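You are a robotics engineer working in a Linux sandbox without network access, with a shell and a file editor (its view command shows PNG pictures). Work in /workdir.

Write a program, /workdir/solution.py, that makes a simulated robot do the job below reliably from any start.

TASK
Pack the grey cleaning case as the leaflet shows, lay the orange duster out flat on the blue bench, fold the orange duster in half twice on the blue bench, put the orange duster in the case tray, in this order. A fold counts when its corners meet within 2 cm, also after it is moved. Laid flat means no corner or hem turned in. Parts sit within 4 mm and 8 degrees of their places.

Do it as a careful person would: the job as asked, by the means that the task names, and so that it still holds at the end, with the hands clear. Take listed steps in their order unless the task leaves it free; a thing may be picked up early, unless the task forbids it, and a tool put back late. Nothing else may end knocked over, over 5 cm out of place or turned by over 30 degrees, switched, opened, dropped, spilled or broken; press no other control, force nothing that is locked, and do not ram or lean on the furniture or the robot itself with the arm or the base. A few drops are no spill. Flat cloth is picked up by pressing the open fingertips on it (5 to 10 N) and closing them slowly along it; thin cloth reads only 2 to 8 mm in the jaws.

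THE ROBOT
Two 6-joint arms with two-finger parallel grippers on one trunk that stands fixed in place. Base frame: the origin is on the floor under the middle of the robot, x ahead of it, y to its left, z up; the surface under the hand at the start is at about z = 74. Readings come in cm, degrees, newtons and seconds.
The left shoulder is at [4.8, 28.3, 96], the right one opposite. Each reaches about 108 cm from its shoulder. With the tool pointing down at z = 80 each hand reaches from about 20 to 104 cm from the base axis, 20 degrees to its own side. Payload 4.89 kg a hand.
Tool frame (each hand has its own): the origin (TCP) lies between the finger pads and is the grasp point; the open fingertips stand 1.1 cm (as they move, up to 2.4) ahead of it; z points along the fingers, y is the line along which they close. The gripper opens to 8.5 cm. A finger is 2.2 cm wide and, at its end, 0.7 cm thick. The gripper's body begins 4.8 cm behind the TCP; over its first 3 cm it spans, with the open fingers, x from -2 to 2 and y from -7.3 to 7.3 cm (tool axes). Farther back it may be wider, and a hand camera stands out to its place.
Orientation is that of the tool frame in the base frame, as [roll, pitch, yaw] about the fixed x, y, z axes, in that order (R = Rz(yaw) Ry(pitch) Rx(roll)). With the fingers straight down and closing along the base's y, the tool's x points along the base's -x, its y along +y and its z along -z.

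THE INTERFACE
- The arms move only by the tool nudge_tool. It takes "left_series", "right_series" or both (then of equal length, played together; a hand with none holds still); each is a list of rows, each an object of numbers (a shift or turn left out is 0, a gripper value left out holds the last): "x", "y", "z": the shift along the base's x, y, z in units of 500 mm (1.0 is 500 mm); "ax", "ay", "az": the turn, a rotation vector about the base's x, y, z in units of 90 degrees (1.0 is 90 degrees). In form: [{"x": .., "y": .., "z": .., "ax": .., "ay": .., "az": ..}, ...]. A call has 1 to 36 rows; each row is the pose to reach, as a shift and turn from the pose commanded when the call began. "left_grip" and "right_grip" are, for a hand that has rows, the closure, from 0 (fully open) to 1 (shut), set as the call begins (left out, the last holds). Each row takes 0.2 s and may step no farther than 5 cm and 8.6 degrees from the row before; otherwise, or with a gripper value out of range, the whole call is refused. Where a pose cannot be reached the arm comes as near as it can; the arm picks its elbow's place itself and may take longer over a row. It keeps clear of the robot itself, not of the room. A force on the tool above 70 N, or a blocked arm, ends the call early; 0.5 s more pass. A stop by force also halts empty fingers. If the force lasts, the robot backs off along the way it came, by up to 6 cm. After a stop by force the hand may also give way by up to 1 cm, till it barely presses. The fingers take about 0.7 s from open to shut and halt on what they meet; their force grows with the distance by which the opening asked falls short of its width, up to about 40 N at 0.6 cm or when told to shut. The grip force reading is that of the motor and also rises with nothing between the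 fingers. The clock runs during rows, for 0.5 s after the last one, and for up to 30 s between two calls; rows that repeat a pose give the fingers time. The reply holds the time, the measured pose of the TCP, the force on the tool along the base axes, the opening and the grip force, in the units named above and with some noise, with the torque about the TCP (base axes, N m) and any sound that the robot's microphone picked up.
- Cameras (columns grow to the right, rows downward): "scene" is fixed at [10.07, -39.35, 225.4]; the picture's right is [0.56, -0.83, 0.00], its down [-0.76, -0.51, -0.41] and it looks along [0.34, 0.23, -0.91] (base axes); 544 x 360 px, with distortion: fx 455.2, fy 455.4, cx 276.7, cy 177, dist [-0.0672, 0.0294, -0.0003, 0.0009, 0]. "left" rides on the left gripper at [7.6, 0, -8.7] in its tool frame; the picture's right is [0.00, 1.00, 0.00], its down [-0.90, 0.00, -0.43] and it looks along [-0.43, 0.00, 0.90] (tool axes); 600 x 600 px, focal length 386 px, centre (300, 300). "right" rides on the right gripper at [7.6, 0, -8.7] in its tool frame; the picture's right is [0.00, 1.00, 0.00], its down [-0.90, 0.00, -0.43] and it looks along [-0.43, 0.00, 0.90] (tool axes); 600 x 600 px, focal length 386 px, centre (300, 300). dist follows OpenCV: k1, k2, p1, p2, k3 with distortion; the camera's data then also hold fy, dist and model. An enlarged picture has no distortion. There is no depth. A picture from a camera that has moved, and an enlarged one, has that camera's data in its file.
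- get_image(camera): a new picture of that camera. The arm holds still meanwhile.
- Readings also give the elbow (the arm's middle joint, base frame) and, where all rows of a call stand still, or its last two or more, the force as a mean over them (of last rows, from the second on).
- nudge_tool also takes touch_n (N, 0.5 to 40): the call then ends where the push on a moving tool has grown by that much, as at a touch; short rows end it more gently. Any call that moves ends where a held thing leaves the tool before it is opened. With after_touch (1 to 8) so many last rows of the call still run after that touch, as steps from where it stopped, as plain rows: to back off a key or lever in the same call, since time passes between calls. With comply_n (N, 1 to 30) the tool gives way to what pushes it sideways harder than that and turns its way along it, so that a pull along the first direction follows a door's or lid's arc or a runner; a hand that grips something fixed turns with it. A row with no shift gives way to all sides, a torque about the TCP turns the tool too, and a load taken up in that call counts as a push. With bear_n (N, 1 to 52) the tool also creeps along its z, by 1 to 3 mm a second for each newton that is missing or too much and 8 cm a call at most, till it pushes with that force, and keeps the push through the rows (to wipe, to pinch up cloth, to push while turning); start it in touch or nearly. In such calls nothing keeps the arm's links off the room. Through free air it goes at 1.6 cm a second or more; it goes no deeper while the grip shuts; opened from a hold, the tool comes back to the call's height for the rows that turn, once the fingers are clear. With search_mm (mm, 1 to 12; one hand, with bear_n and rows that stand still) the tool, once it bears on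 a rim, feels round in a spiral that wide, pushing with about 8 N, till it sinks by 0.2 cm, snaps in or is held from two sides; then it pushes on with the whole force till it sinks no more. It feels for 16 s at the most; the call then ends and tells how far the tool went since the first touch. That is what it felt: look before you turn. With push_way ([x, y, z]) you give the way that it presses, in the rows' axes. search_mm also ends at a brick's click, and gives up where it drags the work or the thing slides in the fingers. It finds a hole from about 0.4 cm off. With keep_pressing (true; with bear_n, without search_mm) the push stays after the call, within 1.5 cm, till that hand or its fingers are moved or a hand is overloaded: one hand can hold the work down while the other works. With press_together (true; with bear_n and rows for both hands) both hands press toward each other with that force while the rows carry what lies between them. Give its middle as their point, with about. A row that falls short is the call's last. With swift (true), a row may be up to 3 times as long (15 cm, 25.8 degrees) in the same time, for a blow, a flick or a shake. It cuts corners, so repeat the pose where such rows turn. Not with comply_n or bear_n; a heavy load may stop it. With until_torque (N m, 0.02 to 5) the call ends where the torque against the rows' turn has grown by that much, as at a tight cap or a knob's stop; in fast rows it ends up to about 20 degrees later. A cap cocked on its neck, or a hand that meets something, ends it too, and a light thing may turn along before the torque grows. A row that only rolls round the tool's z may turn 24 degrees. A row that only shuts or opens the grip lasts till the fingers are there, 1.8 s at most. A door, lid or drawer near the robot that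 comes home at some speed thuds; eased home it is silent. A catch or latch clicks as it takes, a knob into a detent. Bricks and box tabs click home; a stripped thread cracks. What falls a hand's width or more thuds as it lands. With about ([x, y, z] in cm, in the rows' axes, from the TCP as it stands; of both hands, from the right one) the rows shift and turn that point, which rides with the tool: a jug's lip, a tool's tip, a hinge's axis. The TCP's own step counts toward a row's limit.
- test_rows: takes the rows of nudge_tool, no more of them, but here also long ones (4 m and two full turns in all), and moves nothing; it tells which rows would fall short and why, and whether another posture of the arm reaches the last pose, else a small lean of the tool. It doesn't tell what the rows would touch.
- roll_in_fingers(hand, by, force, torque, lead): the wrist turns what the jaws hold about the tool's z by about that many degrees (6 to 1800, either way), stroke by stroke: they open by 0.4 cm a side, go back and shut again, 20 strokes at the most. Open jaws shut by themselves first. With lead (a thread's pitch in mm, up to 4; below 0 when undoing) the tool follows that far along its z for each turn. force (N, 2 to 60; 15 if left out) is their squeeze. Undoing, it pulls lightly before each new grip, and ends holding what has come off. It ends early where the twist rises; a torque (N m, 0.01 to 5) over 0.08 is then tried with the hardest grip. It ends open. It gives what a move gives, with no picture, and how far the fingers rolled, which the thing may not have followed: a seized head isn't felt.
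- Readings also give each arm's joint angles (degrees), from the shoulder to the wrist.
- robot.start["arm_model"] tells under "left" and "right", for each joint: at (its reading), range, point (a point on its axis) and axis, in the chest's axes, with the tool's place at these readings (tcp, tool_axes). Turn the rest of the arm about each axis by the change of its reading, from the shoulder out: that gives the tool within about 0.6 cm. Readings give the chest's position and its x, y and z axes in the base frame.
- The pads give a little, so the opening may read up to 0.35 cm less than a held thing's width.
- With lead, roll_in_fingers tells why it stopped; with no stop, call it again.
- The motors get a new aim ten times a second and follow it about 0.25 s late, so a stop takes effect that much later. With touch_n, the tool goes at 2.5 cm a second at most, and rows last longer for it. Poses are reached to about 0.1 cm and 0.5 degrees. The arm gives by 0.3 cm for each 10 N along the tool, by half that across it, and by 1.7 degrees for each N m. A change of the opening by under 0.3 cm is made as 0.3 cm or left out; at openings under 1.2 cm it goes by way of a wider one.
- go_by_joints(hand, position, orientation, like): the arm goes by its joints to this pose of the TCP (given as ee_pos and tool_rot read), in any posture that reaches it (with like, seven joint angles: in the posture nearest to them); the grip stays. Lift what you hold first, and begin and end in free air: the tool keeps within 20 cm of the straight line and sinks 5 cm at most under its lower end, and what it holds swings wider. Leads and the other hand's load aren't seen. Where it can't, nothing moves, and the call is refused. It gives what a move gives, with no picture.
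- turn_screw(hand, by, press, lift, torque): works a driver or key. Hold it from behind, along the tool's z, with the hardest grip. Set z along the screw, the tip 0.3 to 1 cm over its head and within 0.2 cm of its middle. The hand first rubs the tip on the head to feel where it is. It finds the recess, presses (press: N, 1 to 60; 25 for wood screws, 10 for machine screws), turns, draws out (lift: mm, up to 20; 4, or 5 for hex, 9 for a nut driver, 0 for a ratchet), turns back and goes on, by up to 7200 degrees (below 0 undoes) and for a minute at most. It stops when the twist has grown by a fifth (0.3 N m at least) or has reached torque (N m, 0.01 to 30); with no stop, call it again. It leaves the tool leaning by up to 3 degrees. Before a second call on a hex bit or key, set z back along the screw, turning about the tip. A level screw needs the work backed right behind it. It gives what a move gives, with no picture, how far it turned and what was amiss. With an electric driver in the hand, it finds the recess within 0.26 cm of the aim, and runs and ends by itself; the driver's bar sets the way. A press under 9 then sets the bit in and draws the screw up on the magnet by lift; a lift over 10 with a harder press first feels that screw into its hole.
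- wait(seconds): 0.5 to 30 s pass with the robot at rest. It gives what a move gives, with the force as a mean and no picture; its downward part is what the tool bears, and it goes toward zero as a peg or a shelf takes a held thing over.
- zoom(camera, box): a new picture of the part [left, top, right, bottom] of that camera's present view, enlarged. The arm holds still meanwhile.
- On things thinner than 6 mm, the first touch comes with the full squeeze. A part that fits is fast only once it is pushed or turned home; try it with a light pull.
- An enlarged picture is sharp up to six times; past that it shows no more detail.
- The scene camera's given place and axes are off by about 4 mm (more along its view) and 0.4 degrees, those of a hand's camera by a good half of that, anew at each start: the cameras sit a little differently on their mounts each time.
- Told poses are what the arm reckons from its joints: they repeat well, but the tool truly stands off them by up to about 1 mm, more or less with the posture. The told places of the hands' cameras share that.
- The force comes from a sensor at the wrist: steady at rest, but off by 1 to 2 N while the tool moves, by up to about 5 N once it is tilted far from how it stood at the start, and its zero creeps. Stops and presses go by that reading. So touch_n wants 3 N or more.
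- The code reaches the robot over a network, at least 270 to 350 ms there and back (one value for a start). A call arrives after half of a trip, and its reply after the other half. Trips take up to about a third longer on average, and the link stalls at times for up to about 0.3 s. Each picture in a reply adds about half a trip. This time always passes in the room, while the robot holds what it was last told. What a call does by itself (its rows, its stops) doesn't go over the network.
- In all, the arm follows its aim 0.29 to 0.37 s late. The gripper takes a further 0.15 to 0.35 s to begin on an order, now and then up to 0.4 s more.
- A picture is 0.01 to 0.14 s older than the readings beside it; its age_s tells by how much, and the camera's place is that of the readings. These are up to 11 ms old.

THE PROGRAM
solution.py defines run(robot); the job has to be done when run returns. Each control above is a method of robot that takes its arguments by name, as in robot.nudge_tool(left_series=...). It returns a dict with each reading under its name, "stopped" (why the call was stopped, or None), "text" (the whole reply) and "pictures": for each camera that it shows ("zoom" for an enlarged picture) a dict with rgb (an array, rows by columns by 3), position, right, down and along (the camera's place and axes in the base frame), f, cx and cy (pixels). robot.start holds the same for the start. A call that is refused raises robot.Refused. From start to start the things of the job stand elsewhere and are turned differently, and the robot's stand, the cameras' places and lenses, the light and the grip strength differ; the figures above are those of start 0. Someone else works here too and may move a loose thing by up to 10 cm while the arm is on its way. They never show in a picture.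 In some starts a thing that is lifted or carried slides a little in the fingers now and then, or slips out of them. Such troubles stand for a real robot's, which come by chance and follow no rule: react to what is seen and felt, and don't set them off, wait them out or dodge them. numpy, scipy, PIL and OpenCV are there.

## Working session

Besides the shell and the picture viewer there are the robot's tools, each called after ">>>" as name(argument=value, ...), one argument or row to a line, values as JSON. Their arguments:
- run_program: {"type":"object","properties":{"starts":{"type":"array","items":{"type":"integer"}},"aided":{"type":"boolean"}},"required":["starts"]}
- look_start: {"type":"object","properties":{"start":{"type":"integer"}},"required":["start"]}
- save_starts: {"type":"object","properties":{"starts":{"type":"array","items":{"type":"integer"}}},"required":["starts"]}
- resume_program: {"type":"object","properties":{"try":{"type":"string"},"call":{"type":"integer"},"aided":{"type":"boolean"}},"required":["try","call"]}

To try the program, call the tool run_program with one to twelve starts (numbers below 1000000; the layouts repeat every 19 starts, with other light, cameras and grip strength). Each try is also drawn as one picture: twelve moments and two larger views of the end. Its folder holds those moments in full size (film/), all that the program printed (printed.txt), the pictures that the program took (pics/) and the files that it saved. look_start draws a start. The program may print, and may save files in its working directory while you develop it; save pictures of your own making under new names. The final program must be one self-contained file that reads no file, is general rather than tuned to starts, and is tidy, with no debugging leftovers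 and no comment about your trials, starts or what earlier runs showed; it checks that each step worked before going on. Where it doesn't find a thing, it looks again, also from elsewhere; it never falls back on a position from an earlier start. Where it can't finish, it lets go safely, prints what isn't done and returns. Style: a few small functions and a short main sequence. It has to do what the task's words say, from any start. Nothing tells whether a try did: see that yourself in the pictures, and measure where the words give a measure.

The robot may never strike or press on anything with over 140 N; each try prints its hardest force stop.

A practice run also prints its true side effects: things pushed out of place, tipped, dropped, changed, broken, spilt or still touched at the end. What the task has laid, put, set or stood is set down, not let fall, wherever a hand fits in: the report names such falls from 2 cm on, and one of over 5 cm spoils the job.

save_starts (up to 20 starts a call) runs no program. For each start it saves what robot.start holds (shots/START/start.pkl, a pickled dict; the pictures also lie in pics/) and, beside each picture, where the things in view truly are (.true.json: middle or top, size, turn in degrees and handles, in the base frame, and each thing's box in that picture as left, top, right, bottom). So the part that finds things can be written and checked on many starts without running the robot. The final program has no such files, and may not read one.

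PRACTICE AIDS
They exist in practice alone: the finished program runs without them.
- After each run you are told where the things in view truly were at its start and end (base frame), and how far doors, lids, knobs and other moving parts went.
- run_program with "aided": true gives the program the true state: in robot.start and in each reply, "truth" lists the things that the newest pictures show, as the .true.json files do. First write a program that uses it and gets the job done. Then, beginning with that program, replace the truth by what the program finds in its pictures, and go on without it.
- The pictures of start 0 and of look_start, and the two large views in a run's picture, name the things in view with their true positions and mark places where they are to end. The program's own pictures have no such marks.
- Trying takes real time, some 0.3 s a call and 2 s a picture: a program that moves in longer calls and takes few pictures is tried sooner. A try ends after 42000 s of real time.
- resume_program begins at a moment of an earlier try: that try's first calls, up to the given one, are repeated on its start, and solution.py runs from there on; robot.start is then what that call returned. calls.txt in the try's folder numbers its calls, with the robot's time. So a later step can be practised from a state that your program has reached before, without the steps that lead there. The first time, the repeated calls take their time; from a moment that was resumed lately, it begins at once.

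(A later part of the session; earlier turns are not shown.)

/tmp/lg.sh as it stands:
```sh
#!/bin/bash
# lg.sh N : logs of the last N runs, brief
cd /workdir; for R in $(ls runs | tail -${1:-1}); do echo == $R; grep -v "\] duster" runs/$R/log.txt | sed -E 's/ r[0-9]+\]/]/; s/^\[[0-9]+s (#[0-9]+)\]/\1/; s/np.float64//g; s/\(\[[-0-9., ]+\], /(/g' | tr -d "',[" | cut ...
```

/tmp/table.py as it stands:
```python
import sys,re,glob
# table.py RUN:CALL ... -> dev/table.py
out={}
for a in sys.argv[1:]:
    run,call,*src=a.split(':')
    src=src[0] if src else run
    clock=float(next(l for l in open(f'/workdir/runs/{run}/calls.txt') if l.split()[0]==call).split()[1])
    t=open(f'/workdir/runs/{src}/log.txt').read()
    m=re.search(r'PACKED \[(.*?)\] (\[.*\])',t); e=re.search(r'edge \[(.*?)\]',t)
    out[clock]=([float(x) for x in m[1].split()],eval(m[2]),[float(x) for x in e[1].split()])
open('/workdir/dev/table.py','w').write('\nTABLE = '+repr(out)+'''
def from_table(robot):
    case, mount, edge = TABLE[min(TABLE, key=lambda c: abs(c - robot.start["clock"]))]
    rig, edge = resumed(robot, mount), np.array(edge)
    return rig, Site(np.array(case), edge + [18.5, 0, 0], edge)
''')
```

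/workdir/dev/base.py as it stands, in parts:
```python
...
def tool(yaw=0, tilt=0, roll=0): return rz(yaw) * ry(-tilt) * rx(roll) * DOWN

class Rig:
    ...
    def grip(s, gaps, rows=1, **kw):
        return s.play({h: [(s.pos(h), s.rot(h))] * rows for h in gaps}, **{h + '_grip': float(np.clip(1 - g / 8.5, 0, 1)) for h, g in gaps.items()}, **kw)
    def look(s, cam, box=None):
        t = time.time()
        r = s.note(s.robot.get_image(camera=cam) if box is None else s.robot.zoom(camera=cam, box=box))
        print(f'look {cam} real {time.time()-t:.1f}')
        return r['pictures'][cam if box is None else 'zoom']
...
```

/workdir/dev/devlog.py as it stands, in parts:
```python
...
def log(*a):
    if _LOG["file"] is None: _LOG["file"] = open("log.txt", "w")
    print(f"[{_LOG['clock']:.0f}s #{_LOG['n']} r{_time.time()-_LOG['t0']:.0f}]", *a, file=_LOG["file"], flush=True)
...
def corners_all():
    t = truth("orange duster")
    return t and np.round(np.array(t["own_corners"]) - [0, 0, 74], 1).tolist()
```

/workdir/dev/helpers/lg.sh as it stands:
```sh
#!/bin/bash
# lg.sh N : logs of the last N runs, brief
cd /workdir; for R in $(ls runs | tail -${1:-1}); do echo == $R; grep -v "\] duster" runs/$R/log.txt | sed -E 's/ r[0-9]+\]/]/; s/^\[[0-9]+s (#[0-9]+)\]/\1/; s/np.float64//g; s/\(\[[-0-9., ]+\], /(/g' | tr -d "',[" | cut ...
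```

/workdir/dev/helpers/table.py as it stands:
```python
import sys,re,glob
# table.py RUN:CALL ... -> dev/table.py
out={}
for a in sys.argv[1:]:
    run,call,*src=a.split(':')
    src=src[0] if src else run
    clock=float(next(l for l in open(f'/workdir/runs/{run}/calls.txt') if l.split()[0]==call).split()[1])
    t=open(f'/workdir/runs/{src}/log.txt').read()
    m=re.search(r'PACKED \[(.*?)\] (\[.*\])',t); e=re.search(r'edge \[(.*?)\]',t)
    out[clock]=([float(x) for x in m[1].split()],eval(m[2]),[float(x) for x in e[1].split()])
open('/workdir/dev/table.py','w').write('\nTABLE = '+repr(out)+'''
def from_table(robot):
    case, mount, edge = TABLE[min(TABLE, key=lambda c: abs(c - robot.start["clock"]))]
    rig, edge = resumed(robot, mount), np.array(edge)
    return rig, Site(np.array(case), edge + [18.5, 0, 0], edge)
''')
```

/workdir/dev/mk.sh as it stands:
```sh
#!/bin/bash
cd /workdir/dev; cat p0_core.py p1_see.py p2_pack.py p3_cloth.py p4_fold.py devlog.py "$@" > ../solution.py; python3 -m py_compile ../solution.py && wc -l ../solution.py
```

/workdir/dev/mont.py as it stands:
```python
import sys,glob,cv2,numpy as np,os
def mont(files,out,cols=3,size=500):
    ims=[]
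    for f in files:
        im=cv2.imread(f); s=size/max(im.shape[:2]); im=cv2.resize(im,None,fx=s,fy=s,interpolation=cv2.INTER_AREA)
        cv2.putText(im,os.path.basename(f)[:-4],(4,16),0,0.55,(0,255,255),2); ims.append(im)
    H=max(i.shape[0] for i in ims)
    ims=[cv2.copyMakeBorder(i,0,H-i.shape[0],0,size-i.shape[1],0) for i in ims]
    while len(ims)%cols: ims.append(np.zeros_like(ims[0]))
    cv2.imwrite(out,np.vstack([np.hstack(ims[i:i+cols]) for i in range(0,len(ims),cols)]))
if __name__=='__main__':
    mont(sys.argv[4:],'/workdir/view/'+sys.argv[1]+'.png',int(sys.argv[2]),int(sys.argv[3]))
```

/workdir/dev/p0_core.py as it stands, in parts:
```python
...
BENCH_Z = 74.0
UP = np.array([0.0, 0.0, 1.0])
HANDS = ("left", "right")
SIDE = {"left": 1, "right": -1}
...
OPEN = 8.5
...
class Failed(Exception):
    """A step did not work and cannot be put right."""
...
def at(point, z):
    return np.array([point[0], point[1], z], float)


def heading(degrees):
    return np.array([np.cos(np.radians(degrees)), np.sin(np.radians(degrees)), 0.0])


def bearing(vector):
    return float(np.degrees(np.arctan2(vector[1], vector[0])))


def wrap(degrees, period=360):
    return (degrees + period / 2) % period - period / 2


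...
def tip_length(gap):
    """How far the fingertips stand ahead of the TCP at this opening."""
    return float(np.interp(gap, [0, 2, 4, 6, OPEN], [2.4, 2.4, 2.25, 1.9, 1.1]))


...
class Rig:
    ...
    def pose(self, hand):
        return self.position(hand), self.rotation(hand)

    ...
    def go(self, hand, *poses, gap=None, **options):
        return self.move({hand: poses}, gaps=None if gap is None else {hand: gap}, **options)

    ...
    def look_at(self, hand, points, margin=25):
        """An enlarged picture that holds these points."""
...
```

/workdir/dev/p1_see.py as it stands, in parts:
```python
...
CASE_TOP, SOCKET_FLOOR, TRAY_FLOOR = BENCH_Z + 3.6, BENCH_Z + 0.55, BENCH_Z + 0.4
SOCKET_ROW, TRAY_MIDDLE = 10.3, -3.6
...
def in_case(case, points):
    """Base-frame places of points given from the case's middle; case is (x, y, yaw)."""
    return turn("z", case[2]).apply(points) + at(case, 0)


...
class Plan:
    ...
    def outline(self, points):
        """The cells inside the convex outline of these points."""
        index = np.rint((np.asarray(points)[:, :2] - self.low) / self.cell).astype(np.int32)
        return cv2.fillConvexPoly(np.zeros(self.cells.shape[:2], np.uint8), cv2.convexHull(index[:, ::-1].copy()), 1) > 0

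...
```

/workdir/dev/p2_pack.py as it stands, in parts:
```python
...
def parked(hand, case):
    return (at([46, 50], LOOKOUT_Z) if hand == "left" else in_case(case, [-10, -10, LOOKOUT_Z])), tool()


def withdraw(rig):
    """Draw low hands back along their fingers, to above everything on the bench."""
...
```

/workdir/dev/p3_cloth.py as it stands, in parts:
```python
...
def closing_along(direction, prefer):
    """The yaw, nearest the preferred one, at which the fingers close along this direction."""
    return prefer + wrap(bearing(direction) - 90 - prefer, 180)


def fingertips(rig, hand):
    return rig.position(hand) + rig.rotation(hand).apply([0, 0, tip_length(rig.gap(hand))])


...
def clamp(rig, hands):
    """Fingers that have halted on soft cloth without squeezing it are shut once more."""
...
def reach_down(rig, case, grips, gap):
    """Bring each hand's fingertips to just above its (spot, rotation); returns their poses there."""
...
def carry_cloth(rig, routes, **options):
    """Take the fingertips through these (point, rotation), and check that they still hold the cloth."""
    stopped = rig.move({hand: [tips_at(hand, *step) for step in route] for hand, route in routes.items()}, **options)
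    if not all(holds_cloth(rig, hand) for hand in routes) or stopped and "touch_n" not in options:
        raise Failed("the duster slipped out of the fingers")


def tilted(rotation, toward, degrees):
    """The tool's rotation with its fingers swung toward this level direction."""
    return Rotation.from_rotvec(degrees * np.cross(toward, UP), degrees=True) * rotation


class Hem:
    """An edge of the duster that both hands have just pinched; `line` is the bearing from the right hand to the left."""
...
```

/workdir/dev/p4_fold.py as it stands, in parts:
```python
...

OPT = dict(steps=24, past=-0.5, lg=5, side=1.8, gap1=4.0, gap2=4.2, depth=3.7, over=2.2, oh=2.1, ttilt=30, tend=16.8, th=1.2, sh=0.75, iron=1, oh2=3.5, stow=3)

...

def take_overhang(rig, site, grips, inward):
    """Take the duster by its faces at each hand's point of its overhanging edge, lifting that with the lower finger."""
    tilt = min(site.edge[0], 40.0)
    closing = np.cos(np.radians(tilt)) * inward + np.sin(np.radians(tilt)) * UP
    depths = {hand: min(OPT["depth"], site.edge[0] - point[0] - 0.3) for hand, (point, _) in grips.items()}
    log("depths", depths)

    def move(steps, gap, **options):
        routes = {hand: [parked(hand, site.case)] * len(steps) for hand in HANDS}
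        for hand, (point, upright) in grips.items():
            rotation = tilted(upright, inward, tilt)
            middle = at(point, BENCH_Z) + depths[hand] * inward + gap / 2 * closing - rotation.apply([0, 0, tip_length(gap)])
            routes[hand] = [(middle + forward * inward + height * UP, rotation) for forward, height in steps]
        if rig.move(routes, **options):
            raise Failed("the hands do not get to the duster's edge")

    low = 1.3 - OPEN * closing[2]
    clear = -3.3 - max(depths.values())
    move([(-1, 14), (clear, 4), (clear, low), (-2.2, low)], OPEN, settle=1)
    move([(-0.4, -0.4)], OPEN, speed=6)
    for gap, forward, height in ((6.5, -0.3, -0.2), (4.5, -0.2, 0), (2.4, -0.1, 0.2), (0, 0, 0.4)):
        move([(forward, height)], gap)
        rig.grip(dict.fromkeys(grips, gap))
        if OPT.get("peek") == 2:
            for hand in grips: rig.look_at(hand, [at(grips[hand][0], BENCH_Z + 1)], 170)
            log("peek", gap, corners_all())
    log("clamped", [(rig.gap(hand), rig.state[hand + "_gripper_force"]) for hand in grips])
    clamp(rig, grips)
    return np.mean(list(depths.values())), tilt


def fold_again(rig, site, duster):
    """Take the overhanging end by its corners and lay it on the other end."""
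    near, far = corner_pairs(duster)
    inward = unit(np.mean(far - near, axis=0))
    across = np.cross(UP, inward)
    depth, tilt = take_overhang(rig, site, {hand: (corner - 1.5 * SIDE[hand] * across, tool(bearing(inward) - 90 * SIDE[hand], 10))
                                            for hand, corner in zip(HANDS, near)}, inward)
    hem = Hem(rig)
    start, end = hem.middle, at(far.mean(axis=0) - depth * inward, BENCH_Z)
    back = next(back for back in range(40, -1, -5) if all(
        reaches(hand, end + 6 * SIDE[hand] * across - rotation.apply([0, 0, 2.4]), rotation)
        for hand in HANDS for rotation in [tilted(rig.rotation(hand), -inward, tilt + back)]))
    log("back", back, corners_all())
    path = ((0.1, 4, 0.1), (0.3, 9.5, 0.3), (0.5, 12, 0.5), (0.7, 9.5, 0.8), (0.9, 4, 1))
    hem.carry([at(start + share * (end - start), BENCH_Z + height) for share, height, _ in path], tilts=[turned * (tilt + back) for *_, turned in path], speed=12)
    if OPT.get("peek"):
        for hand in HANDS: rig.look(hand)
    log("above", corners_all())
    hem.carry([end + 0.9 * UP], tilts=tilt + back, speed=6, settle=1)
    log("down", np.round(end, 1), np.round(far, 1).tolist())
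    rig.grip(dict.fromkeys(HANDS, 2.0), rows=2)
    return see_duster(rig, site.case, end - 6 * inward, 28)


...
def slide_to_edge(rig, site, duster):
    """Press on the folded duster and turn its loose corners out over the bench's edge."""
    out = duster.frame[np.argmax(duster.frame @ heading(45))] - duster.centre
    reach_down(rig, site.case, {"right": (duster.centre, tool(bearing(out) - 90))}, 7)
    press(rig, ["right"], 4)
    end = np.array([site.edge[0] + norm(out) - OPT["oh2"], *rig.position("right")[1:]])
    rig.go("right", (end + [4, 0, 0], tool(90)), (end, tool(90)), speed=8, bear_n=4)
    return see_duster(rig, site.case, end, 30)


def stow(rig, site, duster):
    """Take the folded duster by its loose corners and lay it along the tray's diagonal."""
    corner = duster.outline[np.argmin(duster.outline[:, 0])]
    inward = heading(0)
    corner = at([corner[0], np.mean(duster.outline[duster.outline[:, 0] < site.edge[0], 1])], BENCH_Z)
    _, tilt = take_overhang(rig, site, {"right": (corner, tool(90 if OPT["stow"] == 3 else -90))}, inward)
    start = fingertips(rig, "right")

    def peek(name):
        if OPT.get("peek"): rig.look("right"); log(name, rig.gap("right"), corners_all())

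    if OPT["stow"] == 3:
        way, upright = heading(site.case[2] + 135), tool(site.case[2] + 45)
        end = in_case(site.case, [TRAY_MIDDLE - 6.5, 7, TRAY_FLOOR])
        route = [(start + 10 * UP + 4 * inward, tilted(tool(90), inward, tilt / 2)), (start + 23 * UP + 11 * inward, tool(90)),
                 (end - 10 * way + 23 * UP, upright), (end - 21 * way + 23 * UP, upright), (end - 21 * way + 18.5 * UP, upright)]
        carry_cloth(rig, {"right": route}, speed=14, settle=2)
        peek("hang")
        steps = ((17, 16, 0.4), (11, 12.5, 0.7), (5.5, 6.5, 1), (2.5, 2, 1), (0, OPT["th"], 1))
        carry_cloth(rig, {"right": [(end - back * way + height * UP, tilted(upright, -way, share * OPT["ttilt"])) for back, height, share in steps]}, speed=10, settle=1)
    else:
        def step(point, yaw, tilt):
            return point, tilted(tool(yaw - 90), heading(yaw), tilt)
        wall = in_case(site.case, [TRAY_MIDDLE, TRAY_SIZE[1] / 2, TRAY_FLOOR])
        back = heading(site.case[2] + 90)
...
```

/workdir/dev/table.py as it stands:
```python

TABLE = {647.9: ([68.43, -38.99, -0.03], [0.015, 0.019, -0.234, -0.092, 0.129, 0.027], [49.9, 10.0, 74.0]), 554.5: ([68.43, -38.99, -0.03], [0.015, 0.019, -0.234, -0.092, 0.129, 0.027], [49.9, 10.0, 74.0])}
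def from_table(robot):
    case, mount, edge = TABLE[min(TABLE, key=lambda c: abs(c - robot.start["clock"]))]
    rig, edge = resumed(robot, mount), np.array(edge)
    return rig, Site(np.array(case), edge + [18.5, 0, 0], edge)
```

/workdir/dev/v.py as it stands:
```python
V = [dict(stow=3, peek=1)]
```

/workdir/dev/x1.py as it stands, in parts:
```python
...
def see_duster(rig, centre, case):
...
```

View /workdir/view/a.png

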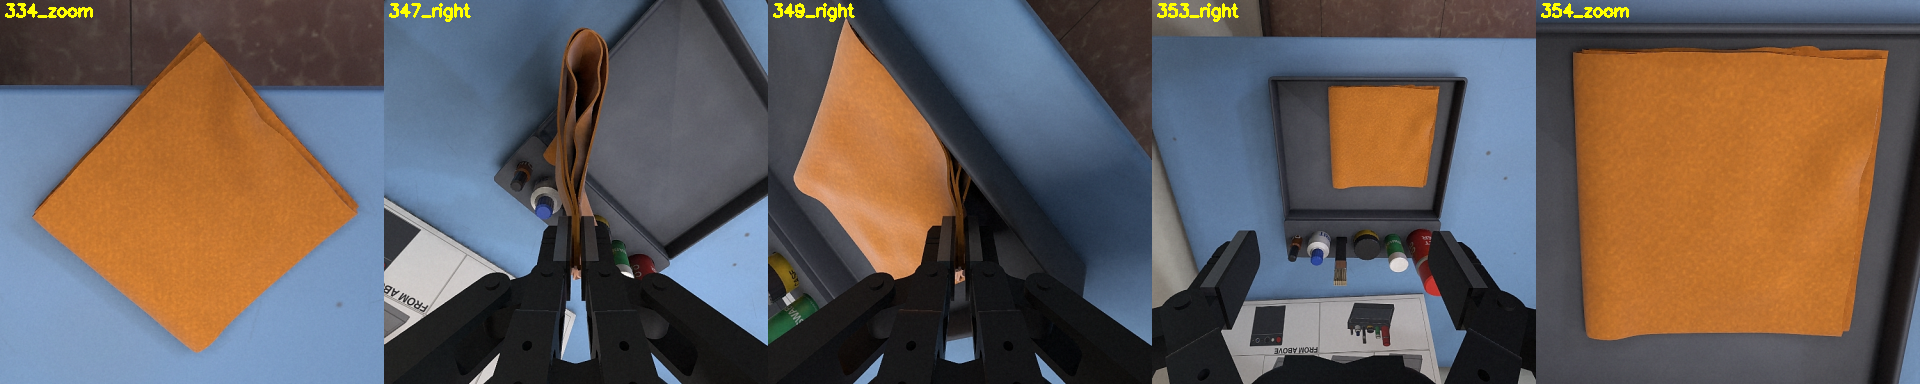

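```bash
cd /workdir/dev; cat > x13.py <<'E'

def run(robot):
    rig, site = from_table(robot)
    out = open("probe.txt", "w")
    rig.move({h: [(np.array([45., 22 * SIDE[h], 105]), tool(-90 * SIDE[h]))] for h in HANDS})
    for hand, ys, lean in (("right", (-6, 0, 8, 16), 0), ("left", (6, 13, 20), 10)):
        for edge in (30, 35, 40, 45, 50):
            for y in ys:
                line = f"{hand} edge {edge} y {y}: "
                for tilt in (30, 35, 40, 45, 50, 55, 60, 70):
                    inward = heading(0); closing = np.cos(np.radians(tilt)) * inward + np.sin(np.radians(tilt)) * UP
                    rotation = tilted(tool(-90 * SIDE[hand], lean), inward, tilt)
                    middle = np.array([edge - 0.3, y, 74]) + OPEN / 2 * closing - rotation.apply([0, 0, 1.1])
                    low = 1.3 - OPEN * closing[2]
                    p0, r0 = rig.pose(hand)
                    rows = [dict(zip(("x", "y", "z", "ax", "ay", "az"), map(float, [*(middle + d - p0) / 50, *(rotation * r0.inv()).as_rotvec(degrees=True) / 90])))
                            for d in ([-1, 0, 14], [-5.5, 0, 4], [-5.5, 0, low], [0, 0, low])]
                    try: text = robot.test_rows(**{hand + "_series": rows})["text"]
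                    except robot.Refused as e: text = "REFUSED " + str(e)
                    print(hand, edge, y, tilt, text.replace("\n", " | ")[:400], file=out, flush=True)
                    if "short" in text and "no row" not in text and tilt > 30: break
E
./mk.sh cyc.py table.py x13.py v.py
```

```text
1658 ../solution.py
```

>>> resume_program(
  try="060_start34",
  call=275,
)

```text
start 34: the program ran to its end; ended at 711 s after 138 calls; force stops 0; side effects: none; picture: runs/065_start34/film.png
truly, at the start (base frame, cm): contact cleaner can middle [67.4, -4.0, 80.2], turned 37.0 degrees; swab tube middle [68.7, 8.8, 78.4], turned 114.0 degrees; polish jar middle [58.1, 38.5, 76.7], turned 47.0 degrees; dusting brush middle [56.8, 18.7, 74.8], turned -98.0 degrees; spirit bottle middle [69.2, 31.4, 78.1], turned -158.0 degrees; dial oil vial middle [67.0, 13.5, 77.9], turned -61.0 degrees; orange duster middle [81.1, 23.1, 75.9], its own corners [[77.1, 23.9, 74.1], [84.1, 16.5, 74.1], [77.0, 20.4, 79.8], [84.5, 35.8, 74.5]], 23% lying open; blue bench top [84.8, -8.5, 74.0], turned -90.0 degrees; case tray top [64.7, -39.0, 74.4], turned -90.0 degrees; grey cleaning case middle [68.3, -39.0, 75.8], turned -90.0 degrees
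truly, at the end (base frame, cm): contact cleaner can middle [78.7, -29.3, 80.8], turned 36.0 degrees; swab tube middle [78.7, -34.0, 79.0], turned 113.0 degrees; polish jar middle [78.7, -38.2, 77.4], turned 46.0 degrees; dusting brush middle [78.7, -42.3, 80.7], turned -90.0 degrees; spirit bottle middle [78.7, -45.8, 78.7], turned -158.0 degrees; dial oil vial middle [78.7, -49.5, 78.5], turned -60.0 degrees; orange duster middle [71.0, 1.0, 74.4], its own corners [[78.5, 7.7, 74.3], [78.3, 7.5, 74.5], [78.3, 7.1, 74.9], [78.1, 7.9, 74.1]], 26% lying open; blue bench top [84.8, -8.5, 74.0], turned -90.0 degrees; case tray top [64.7, -39.0, 74.4], turned -90.0 degrees; grey cleaning case middle [68.3, -39.0, 75.8], turned -90.0 degrees
```

```bash
cd /workdir; R=$(ls runs | tail -1); wc -l runs/$R/probe.txt; head -8 runs/$R/probe.txt | cut -c1-330
```

```text
135 runs/065_start34/probe.txt
right 30 -6 30 every row is in reach
right 30 -6 35 right hand would fall short: row 3 (row 3: the arm would meet the robot's body; short by 2.7 cm and 0.0 degrees; another posture of the arm reaches the last pose)
right 30 0 30 every row is in reach
right 30 0 35 right hand would fall short: row 3 (row 3: the arm would meet the robot's body; short by 2.7 cm and 0.0 degrees; another posture of the arm reaches the last pose)
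right 30 8 30 every row is in reach
right 30 8 35 right hand would fall short: row 3 (row 3: the arm would meet the robot's body; short by 2.7 cm and 0.0 degrees; another posture of the arm reaches the last pose)
right 30 16 30 every row is in reach
right 30 16 35 right hand would fall short: row 3 (row 3: the arm would meet the robot's body; short by 2.7 cm and 0.0 degrees; another posture of the arm reaches the last pose)
```

```bash
cd /workdir; grep short runs/065_start34/probe.txt | sed -E 's/(right|left) hand would fall short: //; s/the arm would meet the robot.s body/body/; s/another posture.*//; s/ and 0.0 degrees//' | cut -c1-110
```

```text
right 30 -6 35 row 3 (row 3: body; short by 2.7 cm; 
right 30 0 35 row 3 (row 3: body; short by 2.7 cm; 
right 30 8 35 row 3 (row 3: body; short by 2.7 cm; 
right 30 16 35 row 3 (row 3: body; short by 2.7 cm; 
right 35 -6 45 row 3, 4 (row 3: body; short by 0.4 cm; no clear posture reaches the last pose from here; it do
right 35 0 45 row 4 (row 4: body; short by 2.2 cm; no clear posture reaches the last pose from here; it does w
right 35 8 50 row 3, 4 (row 3: body; short by 1.1 cm; no clear posture reaches the last pose from here; it doe
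right 35 16 50 row 3, 4 (row 3: body; short by 0.4 cm; no clear posture reaches the last pose from here; it do
right 40 -6 45 row 3, 4 (row 3: body; short by 1.0 cm; no clear posture reaches the last pose from here; it do
right 40 0 45 row 4 (row 4: body; short by 5.4 cm; no clear posture reaches the last pose from here; it does w
right 40 8 45 row 4 (row 4: body; short by 1.9 cm; 
right 40 16 50 row 3, 4 (row 3: body; short by 1.4 cm; no clear posture reaches the last pose from here; it do
right 45 -6 45 row 3, 4 (row 3: body; short by 1.4 cm; 
right 45 0 45 row 3 (row 3: body; short by 0.7 cm; 
right 45 8 50 row 3, 4 (row 3: body; short by 2.7 cm; 
right 45 16 50 row 3, 4 (row 3: body; short by 2.0 cm; 
right 50 -6 50 row 3 (row 3: body; short by 0.4 cm; 
right 50 0 55 row 3 (row 3: body; short by 4.2 cm; 
right 50 8 55 row 3 (row 3: body; short by 3.0 cm; 
right 50 16 30 row 1 (row 1: the arm would meet the other arm; short by 2.1 cm and 2.0 degrees; 
right 50 16 60 row 3, 4 (row 3: body; short by 6.1 cm; 
left 30 6 35 row 3 (row 3: body; short by 2.0 cm; 
left 30 13 30 row 2, 3, 4 (row 2: body; short by 3.5 cm; 
left 30 13 35 row 2, 3, 4 (row 2: body; short by 5.6 cm; 
left 30 20 30 row 1, 2, 3, 4 (row 1: body; short by 0.8 cm and 1.0 degrees; no clear posture reaches the last 
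left 30 20 35 row 1, 2, 3, 4 (row 1: body; short by 1.8 cm and 3.0 degrees; no clear posture reaches the last 
left 35 6 40 row 4 (row 4: body; short by 4.9 cm; no clear posture reaches the last pose from here; it does wi
left 35 13 40 row 3, 4 (row 3: body; short by 3.6 cm; no clear posture reaches the last pose from here; it doe
left 35 20 30 row 2, 3, 4 (row 2: body; short by 8.2 cm; 
left 35 20 35 row 2, 3, 4 (row 2: body; short by 10.7 cm; no clear posture reaches the last pose from here; it
left 40 6 40 row 3, 4 (row 3: body; short by 0.4 cm; 
left 40 13 40 row 3, 4 (row 3: body; short by 0.8 cm; 
left 40 20 30 row 2, 3 (row 2: body; short by 2.4 cm; 
left 40 20 35 row 2, 3, 4 (row 2: body; short by 5.5 cm; 
left 45 6 45 row 3, 4 (row 3: body; short by 2.4 cm; 
left 45 13 45 row 3, 4 (row 3: body; short by 3.0 cm; 
left 45 20 40 row 3 (row 3: body; short by 1.3 cm; 
left 50 6 55 row 3 (row 3: body; short by 5.0 cm; 
left 50 13 55 row 3, 4 (row 3: body; short by 5.7 cm; 
left 50 20 50 row 3 (row 3: body; short by 2.6 cm; 
```

```bash
cd /workdir/dev; python3 - <<'E'
s=open('p4_fold.py').read()
a=s.index('def take_overhang'); b=s.index('def fold_again')
s=s[:a]+'''def take_overhang(rig, site, grips, inward):
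    """Take what overhangs the bench's edge by its faces, lifting it with the lower finger; returns the fingers' tilt.

    Each hand's grip is (a point of the duster's outline, the upright tool's rotation).
    """
    tilt = 12 + 0.6 * site.edge[0]
    closing = np.cos(np.radians(tilt)) * inward + np.sin(np.radians(tilt)) * UP

    def move(steps, gap, **options):
        routes = {hand: [parked(hand, site.case)] * len(steps) for hand in HANDS}
        for hand, (point, upright) in grips.items():
            rotation = tilted(upright, inward, tilt)
            rim = at(point, BENCH_Z) + (site.edge[0] - point[0]) * inward
            middle = rim + gap / 2 * closing - rotation.apply([0, 0, tip_length(gap)])
            routes[hand] = [(middle - back * inward + height * UP, rotation) for back, height in steps]
        if rig.move(routes, **options):
            raise Failed("the hands do not get to the duster's edge")

    low = 1.1 - OPEN * closing[2]
    move([(1, 14), (5, 4), (5, low), (2.5, low)], OPEN, settle=1)
    move([(1.1, low), (1.6, -1.5), (1.5, 0)], OPEN, speed=5)
    for gap, back, height in ((6.5, 1.1, 0.1), (4.5, 0.8, 0.2), (2.4, 0.5, 0.3), (0, 0.3, 0.4)):
        move([(back, height)], gap)
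        rig.grip(dict.fromkeys(grips, gap))
        if OPT.get("peek") == 2:
            for hand in grips: rig.look_at(hand, [at(grips[hand][0], BENCH_Z + 1)], 170)
            log("peek", gap, corners_all())
    log("clamped", [(rig.gap(hand), rig.state[hand + "_gripper_force"]) for hand in grips], corners_all())
    clamp(rig, grips)
    return tilt


'''+s[b:]
s=s.replace('''    depth, tilt = take_overhang(rig, site, {hand: (corner - 1.5 * SIDE[hand] * across, tool(bearing(inward) - 90 * SIDE[hand], 10))
                                            for hand, corner in zip(HANDS, near)}, inward)
    hem = Hem(rig)
    start, end = hem.middle, at(far.mean(axis=0) - depth * inward, BENCH_Z)''','''    tilt = take_overhang(rig, site, {hand: (corner - 1.5 * SIDE[hand] * across, tool(bearing(inward) - 90 * SIDE[hand], 10))
                                     for hand, corner in zip(HANDS, near)}, inward)
    hem = Hem(rig)
    start = hem.middle
    end = at(far.mean(axis=0) - (start - near.mean(axis=0)) @ inward * inward, BENCH_Z)''')
a=s.index('def stow')
s=s[:a]+'''def stow(rig, site, duster):
    """Take the folded duster by its loose corners and lay it along the tray's diagonal."""
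    overhang = duster.outline[duster.outline[:, 0] < site.edge[0]]
    if len(overhang) == 0:
        raise Failed("the duster's corners are not over the bench's edge")
    tilt = take_overhang(rig, site, {"right": (overhang.mean(axis=0), tool(90))}, heading(0))
    start, way, upright = fingertips(rig, "right"), heading(site.case[2] + 135), tool(site.case[2] + 45)
    end = in_case(site.case, [TRAY_MIDDLE - 5.8, 7, TRAY_FLOOR])
    route = [(start + [4, 0, 10], tilted(tool(90), heading(0), tilt / 2)), (start + [11, 0, 23], tool(90)),
             *((end - back * way + height * UP, upright) for back, height in ((10, 23), (20.5, 23), (20.5, 19)))]
    carry_cloth(rig, {"right": route}, speed=14, settle=2)
    if OPT.get("peek"): rig.look("right"); log("hang", rig.gap("right"), corners_all())
    steps = ((17, 16, 12), (11, 12.5, 21), (5.5, 6.5, 30), (2.5, 2, 30), (0, 1.2, 30))
    carry_cloth(rig, {"right": [(end - back * way + height * UP, tilted(upright, -way, lean)) for back, height, lean in steps]}, speed=10, settle=1)
    rig.grip({"right": 2.0}, rows=2)
    return see_duster(rig, site.case, in_case(site.case, [TRAY_MIDDLE, 0, TRAY_FLOOR]), 28)
'''
s=s.replace('oh2=3.5, stow=3','oh2=3.0').replace(' depth=3.7,','')
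open('p4_fold.py','w').write(s)
E
echo 'V = [dict(peek=2)]' > v.py; ./mk.sh cyc.py table.py x12.py v.py; grep -n -E "brush|FAILED|STOP" ../runs/052_start30/log.txt | cut -c1-170 | head -50
```

```text
1635 ../solution.py
7:[25s #14 r34] find dusting brush 0.79 [62.6 19.9 74.8  0.4 -0.9  0. ]
19:[66s #30 r64] find dusting brush 0.77 [62.6 19.9 74.8  0.4 -0.9  0. ]
30:[104s #46 r94] find dusting brush 0.78 [62.6 19.9 74.8  0.4 -0.9  0. ]
40:[141s #62 r125] find dusting brush 0.78 [62.6 19.9 74.8  0.4 -0.9  0. ]
44:[147s #64 r129] close look dusting brush 0.85 [ 62.69  19.93  74.8  -67.  ] [np.float64(0.46)]
46:[156s #68 r135] STOP stopped in row 5 (left hand): the held thing left the tool
47:[156s #68 r135] FAILED: the dusting brush did not get where it was carried 0.0 8.52
49:[161s #72 r142] find dusting brush 0.75 [59.9 21.2 74.8  0.3 -0.9  0. ]
53:[168s #74 r147] close look dusting brush 0.85 [ 60.    21.17  74.8  -70.19] [np.float64(0.46)]
55:[177s #78 r153] STOP stopped in row 5 (left hand): the held thing left the tool
56:[177s #78 r153] FAILED: the dusting brush did not get where it was carried 0.0 8.52
58:[183s #82 r159] find dusting brush 0.76 [59.9 21.7 74.8  0.2 -1.   0. ]
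61:[194s #87 r169] find dusting brush 0.86 [60.2 21.5 74.   0.2 -1.   0.1]
63:[200s #89 r173] close look dusting brush 0.84 [ 60.03  21.37  74.05 -77.74] [np.float64(0.43)]
67:[240s #104 r204] lowered dusting brush [ 0.12 -0.01  3.19] [-0.7, -0.6, 0.7]
69:[257s #105 r222] FAILED: the dusting brush did not go into its socket 3.19 1.2
71:[268s #110 r234] find dusting brush 0.21 [ 84.9 -29.6  74.8  -0.6   0.8   0. ]
74:[274s #113 r240] find dusting brush 0.89 [ 48.7 -31.   74.8  -0.8  -0.6   0. ]
77:[285s #118 r248] find dusting brush 0.28 [ 40.9 -36.9  74.2   0.7   0.6   0.3]
78:[285s #118 r248] FAILED: the dusting brush is no longer where it was 8.52 8.52
79:[289s #121 r252] find dusting brush 0.86 [ 48.7 -30.9  74.8  -0.8  -0.6   0. ]
82:[298s #126 r258] find dusting brush 0.28 [ 40.9 -36.9  74.    0.7   0.6   0.3]
83:[298s #126 r258] FAILED: the dusting brush is no longer where it was 8.52 8.52
84:[302s #129 r261] find dusting brush 0.86 [ 48.9 -30.8  74.8  -0.8  -0.6   0. ]
87:[311s #134 r269] find dusting brush 0.29 [ 40.9 -36.9  73.9   0.7   0.6   0.3]
88:[311s #134 r269] FAILED: the dusting brush is no longer where it was 8.52 8.52
89:[315s #137 r273] find dusting brush 0.22 [ 84.4 -29.9  74.8  -0.5   0.9   0. ]
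93:[320s #140 r278] find dusting brush 0.87 [ 48.8 -30.9  74.8  -0.8  -0.6   0. ]
96:[332s #145 r290] find dusting brush 0.28 [ 40.9 -36.9  74.2   0.7   0.7   0.3]
97:[332s #145 r290] FAILED: the dusting brush is no longer where it was 8.52 8.52
98:[336s #148 r294] find dusting brush 0.22 [ 84.4 -30.6  74.8  -0.4   0.9   0. ]
102:[340s #151 r300] find dusting brush 0.88 [ 48.8 -30.8  74.8  -0.8  -0.5   0. ]
105:[352s #156 r310] find dusting brush 0.28 [ 40.9 -36.9  73.9   0.7   0.6   0.3]
106:[352s #156 r310] FAILED: the dusting brush is no longer where it was 8.52 8.52
108:[356s #159 r314] find dusting brush 0.86 [ 48.8 -30.9  74.8  -0.8  -0.6   0. ]
111:[366s #164 r322] find dusting brush 0.38 [ 43.8 -34.6  74.5  -0.8  -0.6  -0.1]
113:[374s #166 r327] close look dusting brush 0.36 [  44.09  -33.98   74.5  -144.16] [np.float64(0.15)]
114:[374s #166 r327] FAILED: the dusting brush is not where it was thought to be 8.52 8.52
116:[382s #170 r334] find dusting brush 0.87 [ 48.7 -30.9  74.8  -0.8  -0.6   0. ]
119:[392s #175 r342] find dusting brush 0.29 [ 40.9 -36.9  74.    0.7   0.6   0.3]
120:[392s #175 r342] FAILED: the dusting brush is no longer where it was 8.52 8.52
122:[398s #178 r348] find dusting brush 0.20 [ 85.  -29.8  74.8  -0.7   0.8   0. ]
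125:[404s #181 r355] find dusting brush 0.88 [ 48.8 -30.8  74.8  -0.8  -0.6   0. ]
128:[415s #186 r366] find dusting brush 0.29 [ 40.9 -36.9  74.    0.7   0.6   0.3]
129:[415s #186 r366] FAILED: the dusting brush is no longer where it was 8.52 8.52
131:[420s #189 r372] find dusting brush 0.20 [ 84.9 -29.5  74.8  -0.6   0.8   0. ]
134:[426s #192 r378] find dusting brush 0.89 [ 48.7 -30.9  74.8  -0.8  -0.6   0. ]
137:[437s #197 r387] find dusting brush 0.28 [ 40.9 -36.9  73.9   0.7   0.6   0.3]
138:[437s #197 r387] FAILED: the dusting brush is no longer where it was 8.52 8.52
```

>>> resume_program(
  try="060_start34",
  call=275,
  aided=true,
)

```text
start 34: the program ran to its end; ended at 716 s after 30 calls; force stops 0; side effects: none; picture: runs/066_start34/film.png
truly, at the start (base frame, cm): contact cleaner can middle [67.4, -4.0, 80.2], turned 37.0 degrees; swab tube middle [68.7, 8.8, 78.4], turned 114.0 degrees; polish jar middle [58.1, 38.5, 76.7], turned 47.0 degrees; dusting brush middle [56.8, 18.7, 74.8], turned -98.0 degrees; spirit bottle middle [69.2, 31.4, 78.1], turned -158.0 degrees; dial oil vial middle [67.0, 13.5, 77.9], turned -61.0 degrees; orange duster middle [81.1, 23.1, 75.9], its own corners [[77.1, 23.9, 74.1], [84.1, 16.5, 74.1], [77.0, 20.4, 79.8], [84.5, 35.8, 74.5]], 23% lying open; blue bench top [84.8, -8.5, 74.0], turned -90.0 degrees; case tray top [64.7, -39.0, 74.4], turned -90.0 degrees; grey cleaning case middle [68.3, -39.0, 75.8], turned -90.0 degrees
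truly, at the end (base frame, cm): contact cleaner can middle [78.7, -29.3, 80.8], turned 36.0 degrees; swab tube middle [78.7, -34.0, 79.0], turned 113.0 degrees; polish jar middle [78.7, -38.2, 77.4], turned 46.0 degrees; dusting brush middle [78.7, -42.3, 80.7], turned -90.0 degrees; spirit bottle middle [78.7, -45.8, 78.7], turned -158.0 degrees; dial oil vial middle [78.6, -49.5, 78.5], turned -60.0 degrees; orange duster middle [64.5, -37.7, 75.2], its own corners [[56.9, -30.1, 74.5], [56.7, -30.3, 74.6], [56.9, -30.4, 75.0], [58.5, -45.3, 75.5]], 29% lying open; blue bench top [84.8, -8.5, 74.0], turned -90.0 degrees; case tray top [64.7, -39.0, 74.4], turned -90.0 degrees; grey cleaning case middle [68.3, -39.0, 75.8], turned -90.0 degrees
```

```bash
cd /workdir; /tmp/lg.sh 1 200
```

```text
== 066_start34
#12 REC 0 slid 2.4 6 47.1 0.4 -0.1] 47.4 0.4 0.3] 47.6 0.6 0.8] 48.0 0.1 -1.5]]
#22 clamped (0.35 30.3)] 48.4 0.4 1.9] 48.2 0.3 2.3] 48.3 0.5 2.3] 49.6 0.0 0.5]]
#24 hang 0.33 73.5 -46.3 20.9] 73.4 -46.5 21.2] 73.6 -46.4 21.2] 61.6 -46.3 1.5]]
#30 REC 0 tray 0.6 3 56.9 -30.1 0.5] 56.7 -30.3 0.6] 56.9 -30.4 1.0] 58.5 -45.3 1.5]]
```

```bash
cd /workdir/dev; python3 - <<'E'
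s=open('p4_fold.py').read()
s=s.replace('np.argmax(duster.frame @ heading(45))','np.argmax(duster.frame @ heading(OPT["corner"]))')
s=s.replace('oh2=3.0','oh2=3.8, corner=135')
s=s.replace('''    reach_down(rig, site.case, {"right": (duster.centre, tool(bearing(out) - 90))}, 7)''','''    change = wrap(180 - bearing(out))
    yaw = closing_along(out, -change / 2)
    reach_down(rig, site.case, {"right": (duster.centre, tool(yaw))}, 7)''')
s=s.replace('(end + [4, 0, 0], tool(90)), (end, tool(90))','(end + [4, 0, 0], tool(yaw + change)), (end, tool(yaw + change))')
open('p4_fold.py','w').write(s)
E
echo 'V = [dict(peek=2)]' > v.py; ./mk.sh cyc.py table.py x12.py v.py
```

```text
1637 ../solution.py
```

>>> resume_program(
  try="060_start34",
  call=275,
  aided=true,
)

```text
start 34: the program ran to its end; ended at 713 s after 30 calls; force stops 0; side effects: none; picture: runs/067_start34/film.png
truly, at the start (base frame, cm): contact cleaner can middle [67.4, -4.0, 80.2], turned 37.0 degrees; swab tube middle [68.7, 8.8, 78.4], turned 114.0 degrees; polish jar middle [58.1, 38.5, 76.7], turned 47.0 degrees; dusting brush middle [56.8, 18.7, 74.8], turned -98.0 degrees; spirit bottle middle [69.2, 31.4, 78.1], turned -158.0 degrees; dial oil vial middle [67.0, 13.5, 77.9], turned -61.0 degrees; orange duster middle [81.1, 23.1, 75.9], its own corners [[77.1, 23.9, 74.1], [84.1, 16.5, 74.1], [77.0, 20.4, 79.8], [84.5, 35.8, 74.5]], 23% lying open; blue bench top [84.8, -8.5, 74.0], turned -90.0 degrees; case tray top [64.7, -39.0, 74.4], turned -90.0 degrees; grey cleaning case middle [68.3, -39.0, 75.8], turned -90.0 degrees
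truly, at the end (base frame, cm): contact cleaner can middle [78.7, -29.3, 80.8], turned 36.0 degrees; swab tube middle [78.7, -34.0, 79.0], turned 113.0 degrees; polish jar middle [78.7, -38.2, 77.4], turned 46.0 degrees; dusting brush middle [78.7, -42.3, 80.7], turned -90.0 degrees; spirit bottle middle [78.7, -45.8, 78.7], turned -158.0 degrees; dial oil vial middle [78.7, -49.5, 78.5], turned -60.0 degrees; orange duster middle [63.7, -35.9, 74.9], its own corners [[70.9, -29.0, 74.5], [70.7, -29.0, 74.7], [70.5, -29.1, 74.8], [66.3, -32.5, 74.6]], 25% lying open; blue bench top [84.8, -8.5, 74.0], turned -90.0 degrees; case tray top [64.7, -39.0, 74.4], turned -90.0 degrees; grey cleaning case middle [68.3, -39.0, 75.8], turned -90.0 degrees
```

```bash
cd /workdir; /tmp/lg.sh 1 200; R=$(ls runs | tail -1); python3 dev/mont.py a 4 384 $(ls runs/$R/pics/*.png | tail -8)
```

```text
== 067_start34
#12 REC 0 slid 1.1 6 56.5 11.0 0.3] 56.5 10.7 0.5] 56.7 10.4 0.8] 56.0 10.8 0.1]]
#22 clamped (0.55 30.6)] 56.1 10.9 0.3] 56.0 10.6 0.5] 56.1 10.3 0.9] 55.6 10.8 0.1]]
#24 hang 0.47 78.4 -37.6 11.6] 79.9 -38.8 12.1] 82.6 -42.4 13.0] 71.9 -40.5 10.3]]
#30 REC 0 tray 5.8 6 70.9 -29.0 0.5] 70.7 -29.0 0.7] 70.5 -29.1 0.8] 66.3 -32.5 0.6]]
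```

View /workdir/view/a.png

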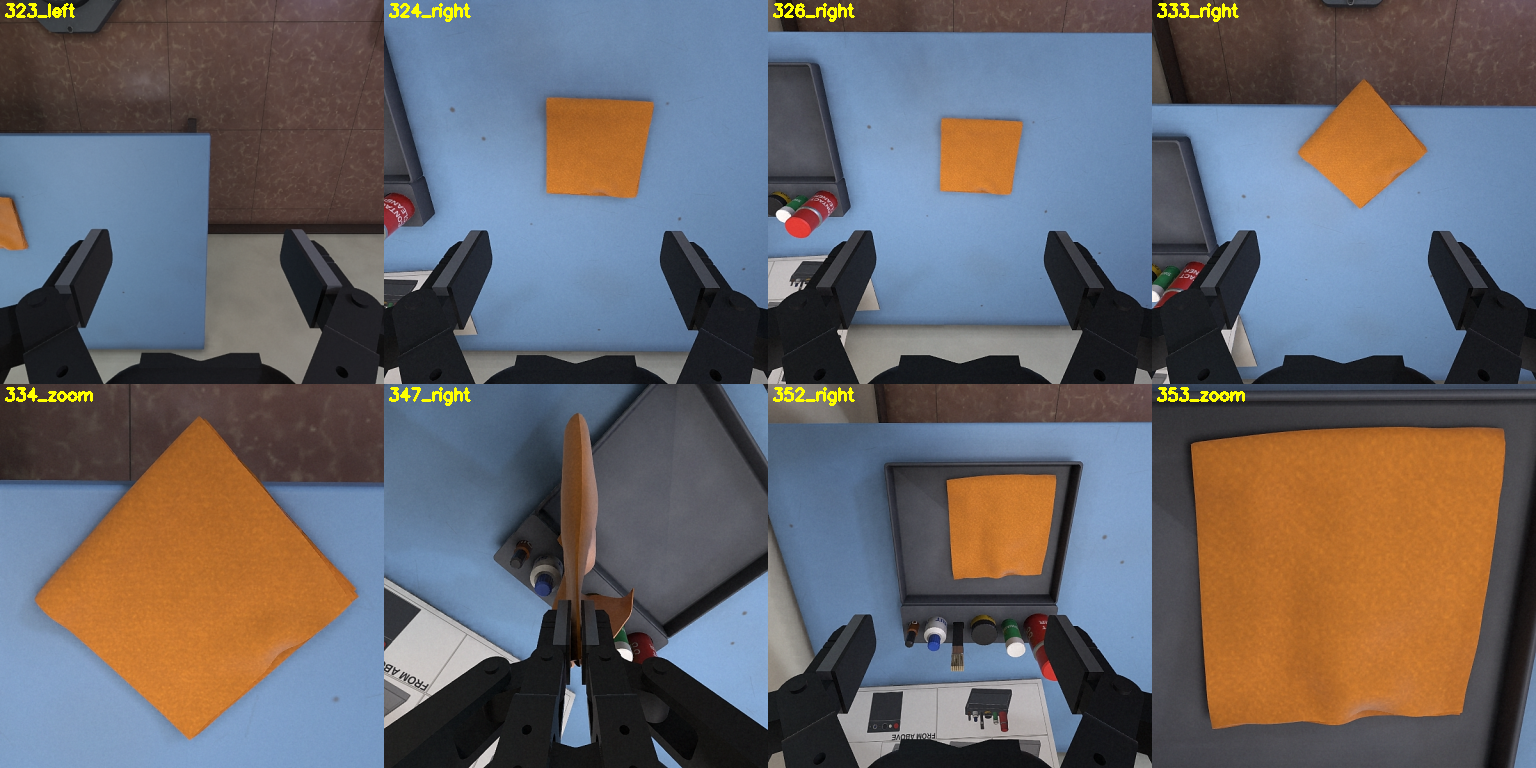

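```bash
cd /workdir/dev; cat > x13.py <<'E'

def run(robot):
    rig, site = from_table(robot)
    out = open("probe.txt", "w")
    OPT.update(corner=45, oh2=2.2)
    duster = see_duster(rig, site.case, site.edge + [18, -9, 0], 38)
    duster = slide_to_edge(rig, site, duster)
    log("slid", corners_all())
    tip = duster.outline[np.argmin(duster.outline[:, 0])]
    rotation = tilted(tool(90), heading(0), 42)
    rig.go("right", (tip + [-4, -3, 12], rotation), (tip + [-4, -3, 0], rotation), settle=1)
    rig.look_at("right", [tip], 110)
    withdraw(rig)
    rig.move({"left": [parked("left", site.case)], "right": [(np.array([45., -10, 105]), tool(-30))]})
    hand = "right"
    for yaw in (45, 70):
        for edge in (30, 35, 40, 50):
            for y in (-5, 8, 20, 32):
                best = 0
                for tilt in (40, 50, 55, 60, 70):
                    inward = heading(yaw); closing = np.cos(np.radians(tilt)) * inward + np.sin(np.radians(tilt)) * UP
                    rotation = tilted(tool(yaw - 90), inward, tilt)
                    middle = np.array([edge - 1.2, y, 74]) + OPEN / 2 * closing - rotation.apply([0, 0, 1.1])
                    p0, r0 = rig.pose(hand)
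                    rows = [dict(zip(("x", "y", "z", "ax", "ay", "az"), map(float, [*(middle - b * inward + h * UP - p0) / 50, *(rotation * r0.inv()).as_rotvec(degrees=True) / 90])))
                            for b, h in ((1, 14), (4, 4), (4, -4), (0, -4), (0, 0))]
                    text = robot.test_rows(**{hand + "_series": rows})["text"]
                    if "short" in text: break
                    best = tilt
                print(yaw, edge, y, best, text.replace("\n", " | ")[28:110], file=out, flush=True)
E
./mk.sh cyc.py table.py x13.py v.py
```

```text
1654 ../solution.py
```

>>> resume_program(
  try="060_start34",
  call=275,
  aided=true,
)

```text
start 34: the program ran to its end; ended at 728 s after 113 calls; force stops 0; side effects: none; picture: runs/068_start34/film.png
truly, at the start (base frame, cm): contact cleaner can middle [67.4, -4.0, 80.2], turned 37.0 degrees; swab tube middle [68.7, 8.8, 78.4], turned 114.0 degrees; polish jar middle [58.1, 38.5, 76.7], turned 47.0 degrees; dusting brush middle [56.8, 18.7, 74.8], turned -98.0 degrees; spirit bottle middle [69.2, 31.4, 78.1], turned -158.0 degrees; dial oil vial middle [67.0, 13.5, 77.9], turned -61.0 degrees; orange duster middle [81.1, 23.1, 75.9], its own corners [[77.1, 23.9, 74.1], [84.1, 16.5, 74.1], [77.0, 20.4, 79.8], [84.5, 35.8, 74.5]], 23% lying open; blue bench top [84.8, -8.5, 74.0], turned -90.0 degrees; case tray top [64.7, -39.0, 74.4], turned -90.0 degrees; grey cleaning case middle [68.3, -39.0, 75.8], turned -90.0 degrees
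truly, at the end (base frame, cm): contact cleaner can middle [78.7, -29.3, 80.8], turned 36.0 degrees; swab tube middle [78.7, -34.0, 79.0], turned 113.0 degrees; polish jar middle [78.7, -38.2, 77.4], turned 46.0 degrees; dusting brush middle [78.7, -42.3, 80.7], turned -90.0 degrees; spirit bottle middle [78.7, -45.8, 78.7], turned -158.0 degrees; dial oil vial middle [78.7, -49.5, 78.5], turned -60.0 degrees; orange duster middle [58.0, 0.4, 74.4], its own corners [[47.9, 0.3, 74.2], [48.2, 0.3, 74.5], [48.4, 0.5, 74.8], [48.2, -0.1, 73.4]], 26% lying open; blue bench top [84.8, -8.5, 74.0], turned -90.0 degrees; case tray top [64.7, -39.0, 74.4], turned -90.0 degrees
```

```bash
cd /workdir; /tmp/lg.sh 1 200; R=$(ls runs | tail -1); sed -E 's/the arm would meet the robot.s body/body/; s/\(row [0-9]: //' runs/$R/probe.txt | cut -c1-60; python3 dev/mont.py a 2 500 $(ls runs/$R/pics/*.png | tail -2)
```

```text
== 068_start34
#11 slid 47.9 0.3 0.2] 48.2 0.3 0.5] 48.4 0.5 0.8] 48.2 -0.1 -0.6]]
45 30 -5 0  row 3, 4 body; short by 1.6 cm and 0.0 deg
45 30 8 0  row 4 body; short by 3.5 cm and 0.0 degree
45 30 20 0  row 4 body; short by 2.0 cm and 0.0 degree
45 30 32 0  row 1, 2, 3, 4, 5 the arm would meet the other a
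45 35 -5 0  row 4 body; short by 2.0 cm and 0.0 degree
45 35 8 0  row 3 body; short by 0.4 cm and 0.0 degree
45 35 20 40  row 3, 4, 5 body; short by 4.4 cm and 0.0 
45 35 32 40  row 2, 3, 4 the arm would meet the other arm; s
45 40 -5 40  row 3, 4 body; short by 3.9 cm and 0.0 deg
45 40 8 40  row 3, 4 body; short by 3.4 cm and 0.0 deg
45 40 20 40  row 3 body; short by 2.5 cm and 0.0 degree
45 40 32 40  row 3 body; short by 1.2 cm and 0.0 degree
45 50 -5 70 
45 50 8 70 
45 50 20 70 
45 50 32 70 
70 30 -5 0  row 2, 3 body; short by 0.7 cm and 0.0 deg
70 30 8 40  row 3, 4 body; short by 3.9 cm and 0.0 deg
70 30 20 40  row 3, 4 body; short by 4.0 cm and 0.0 deg
70 30 32 0  row 1, 2, 3, 4, 5 the arm would meet the other a
70 35 -5 40  row 3, 4 body; short by 4.1 cm and 0.0 deg
70 35 8 40  row 3 body; short by 1.5 cm and 0.0 degree
70 35 20 70 
70 35 32 70 
70 40 -5 60  row 2, 3 body; short by 2.6 cm and 0.0 deg
70 40 8 70 
70 40 20 70 
70 40 32 70 
70 50 -5 70 
70 50 8 70 
70 50 20 70 
70 50 32 70 
```

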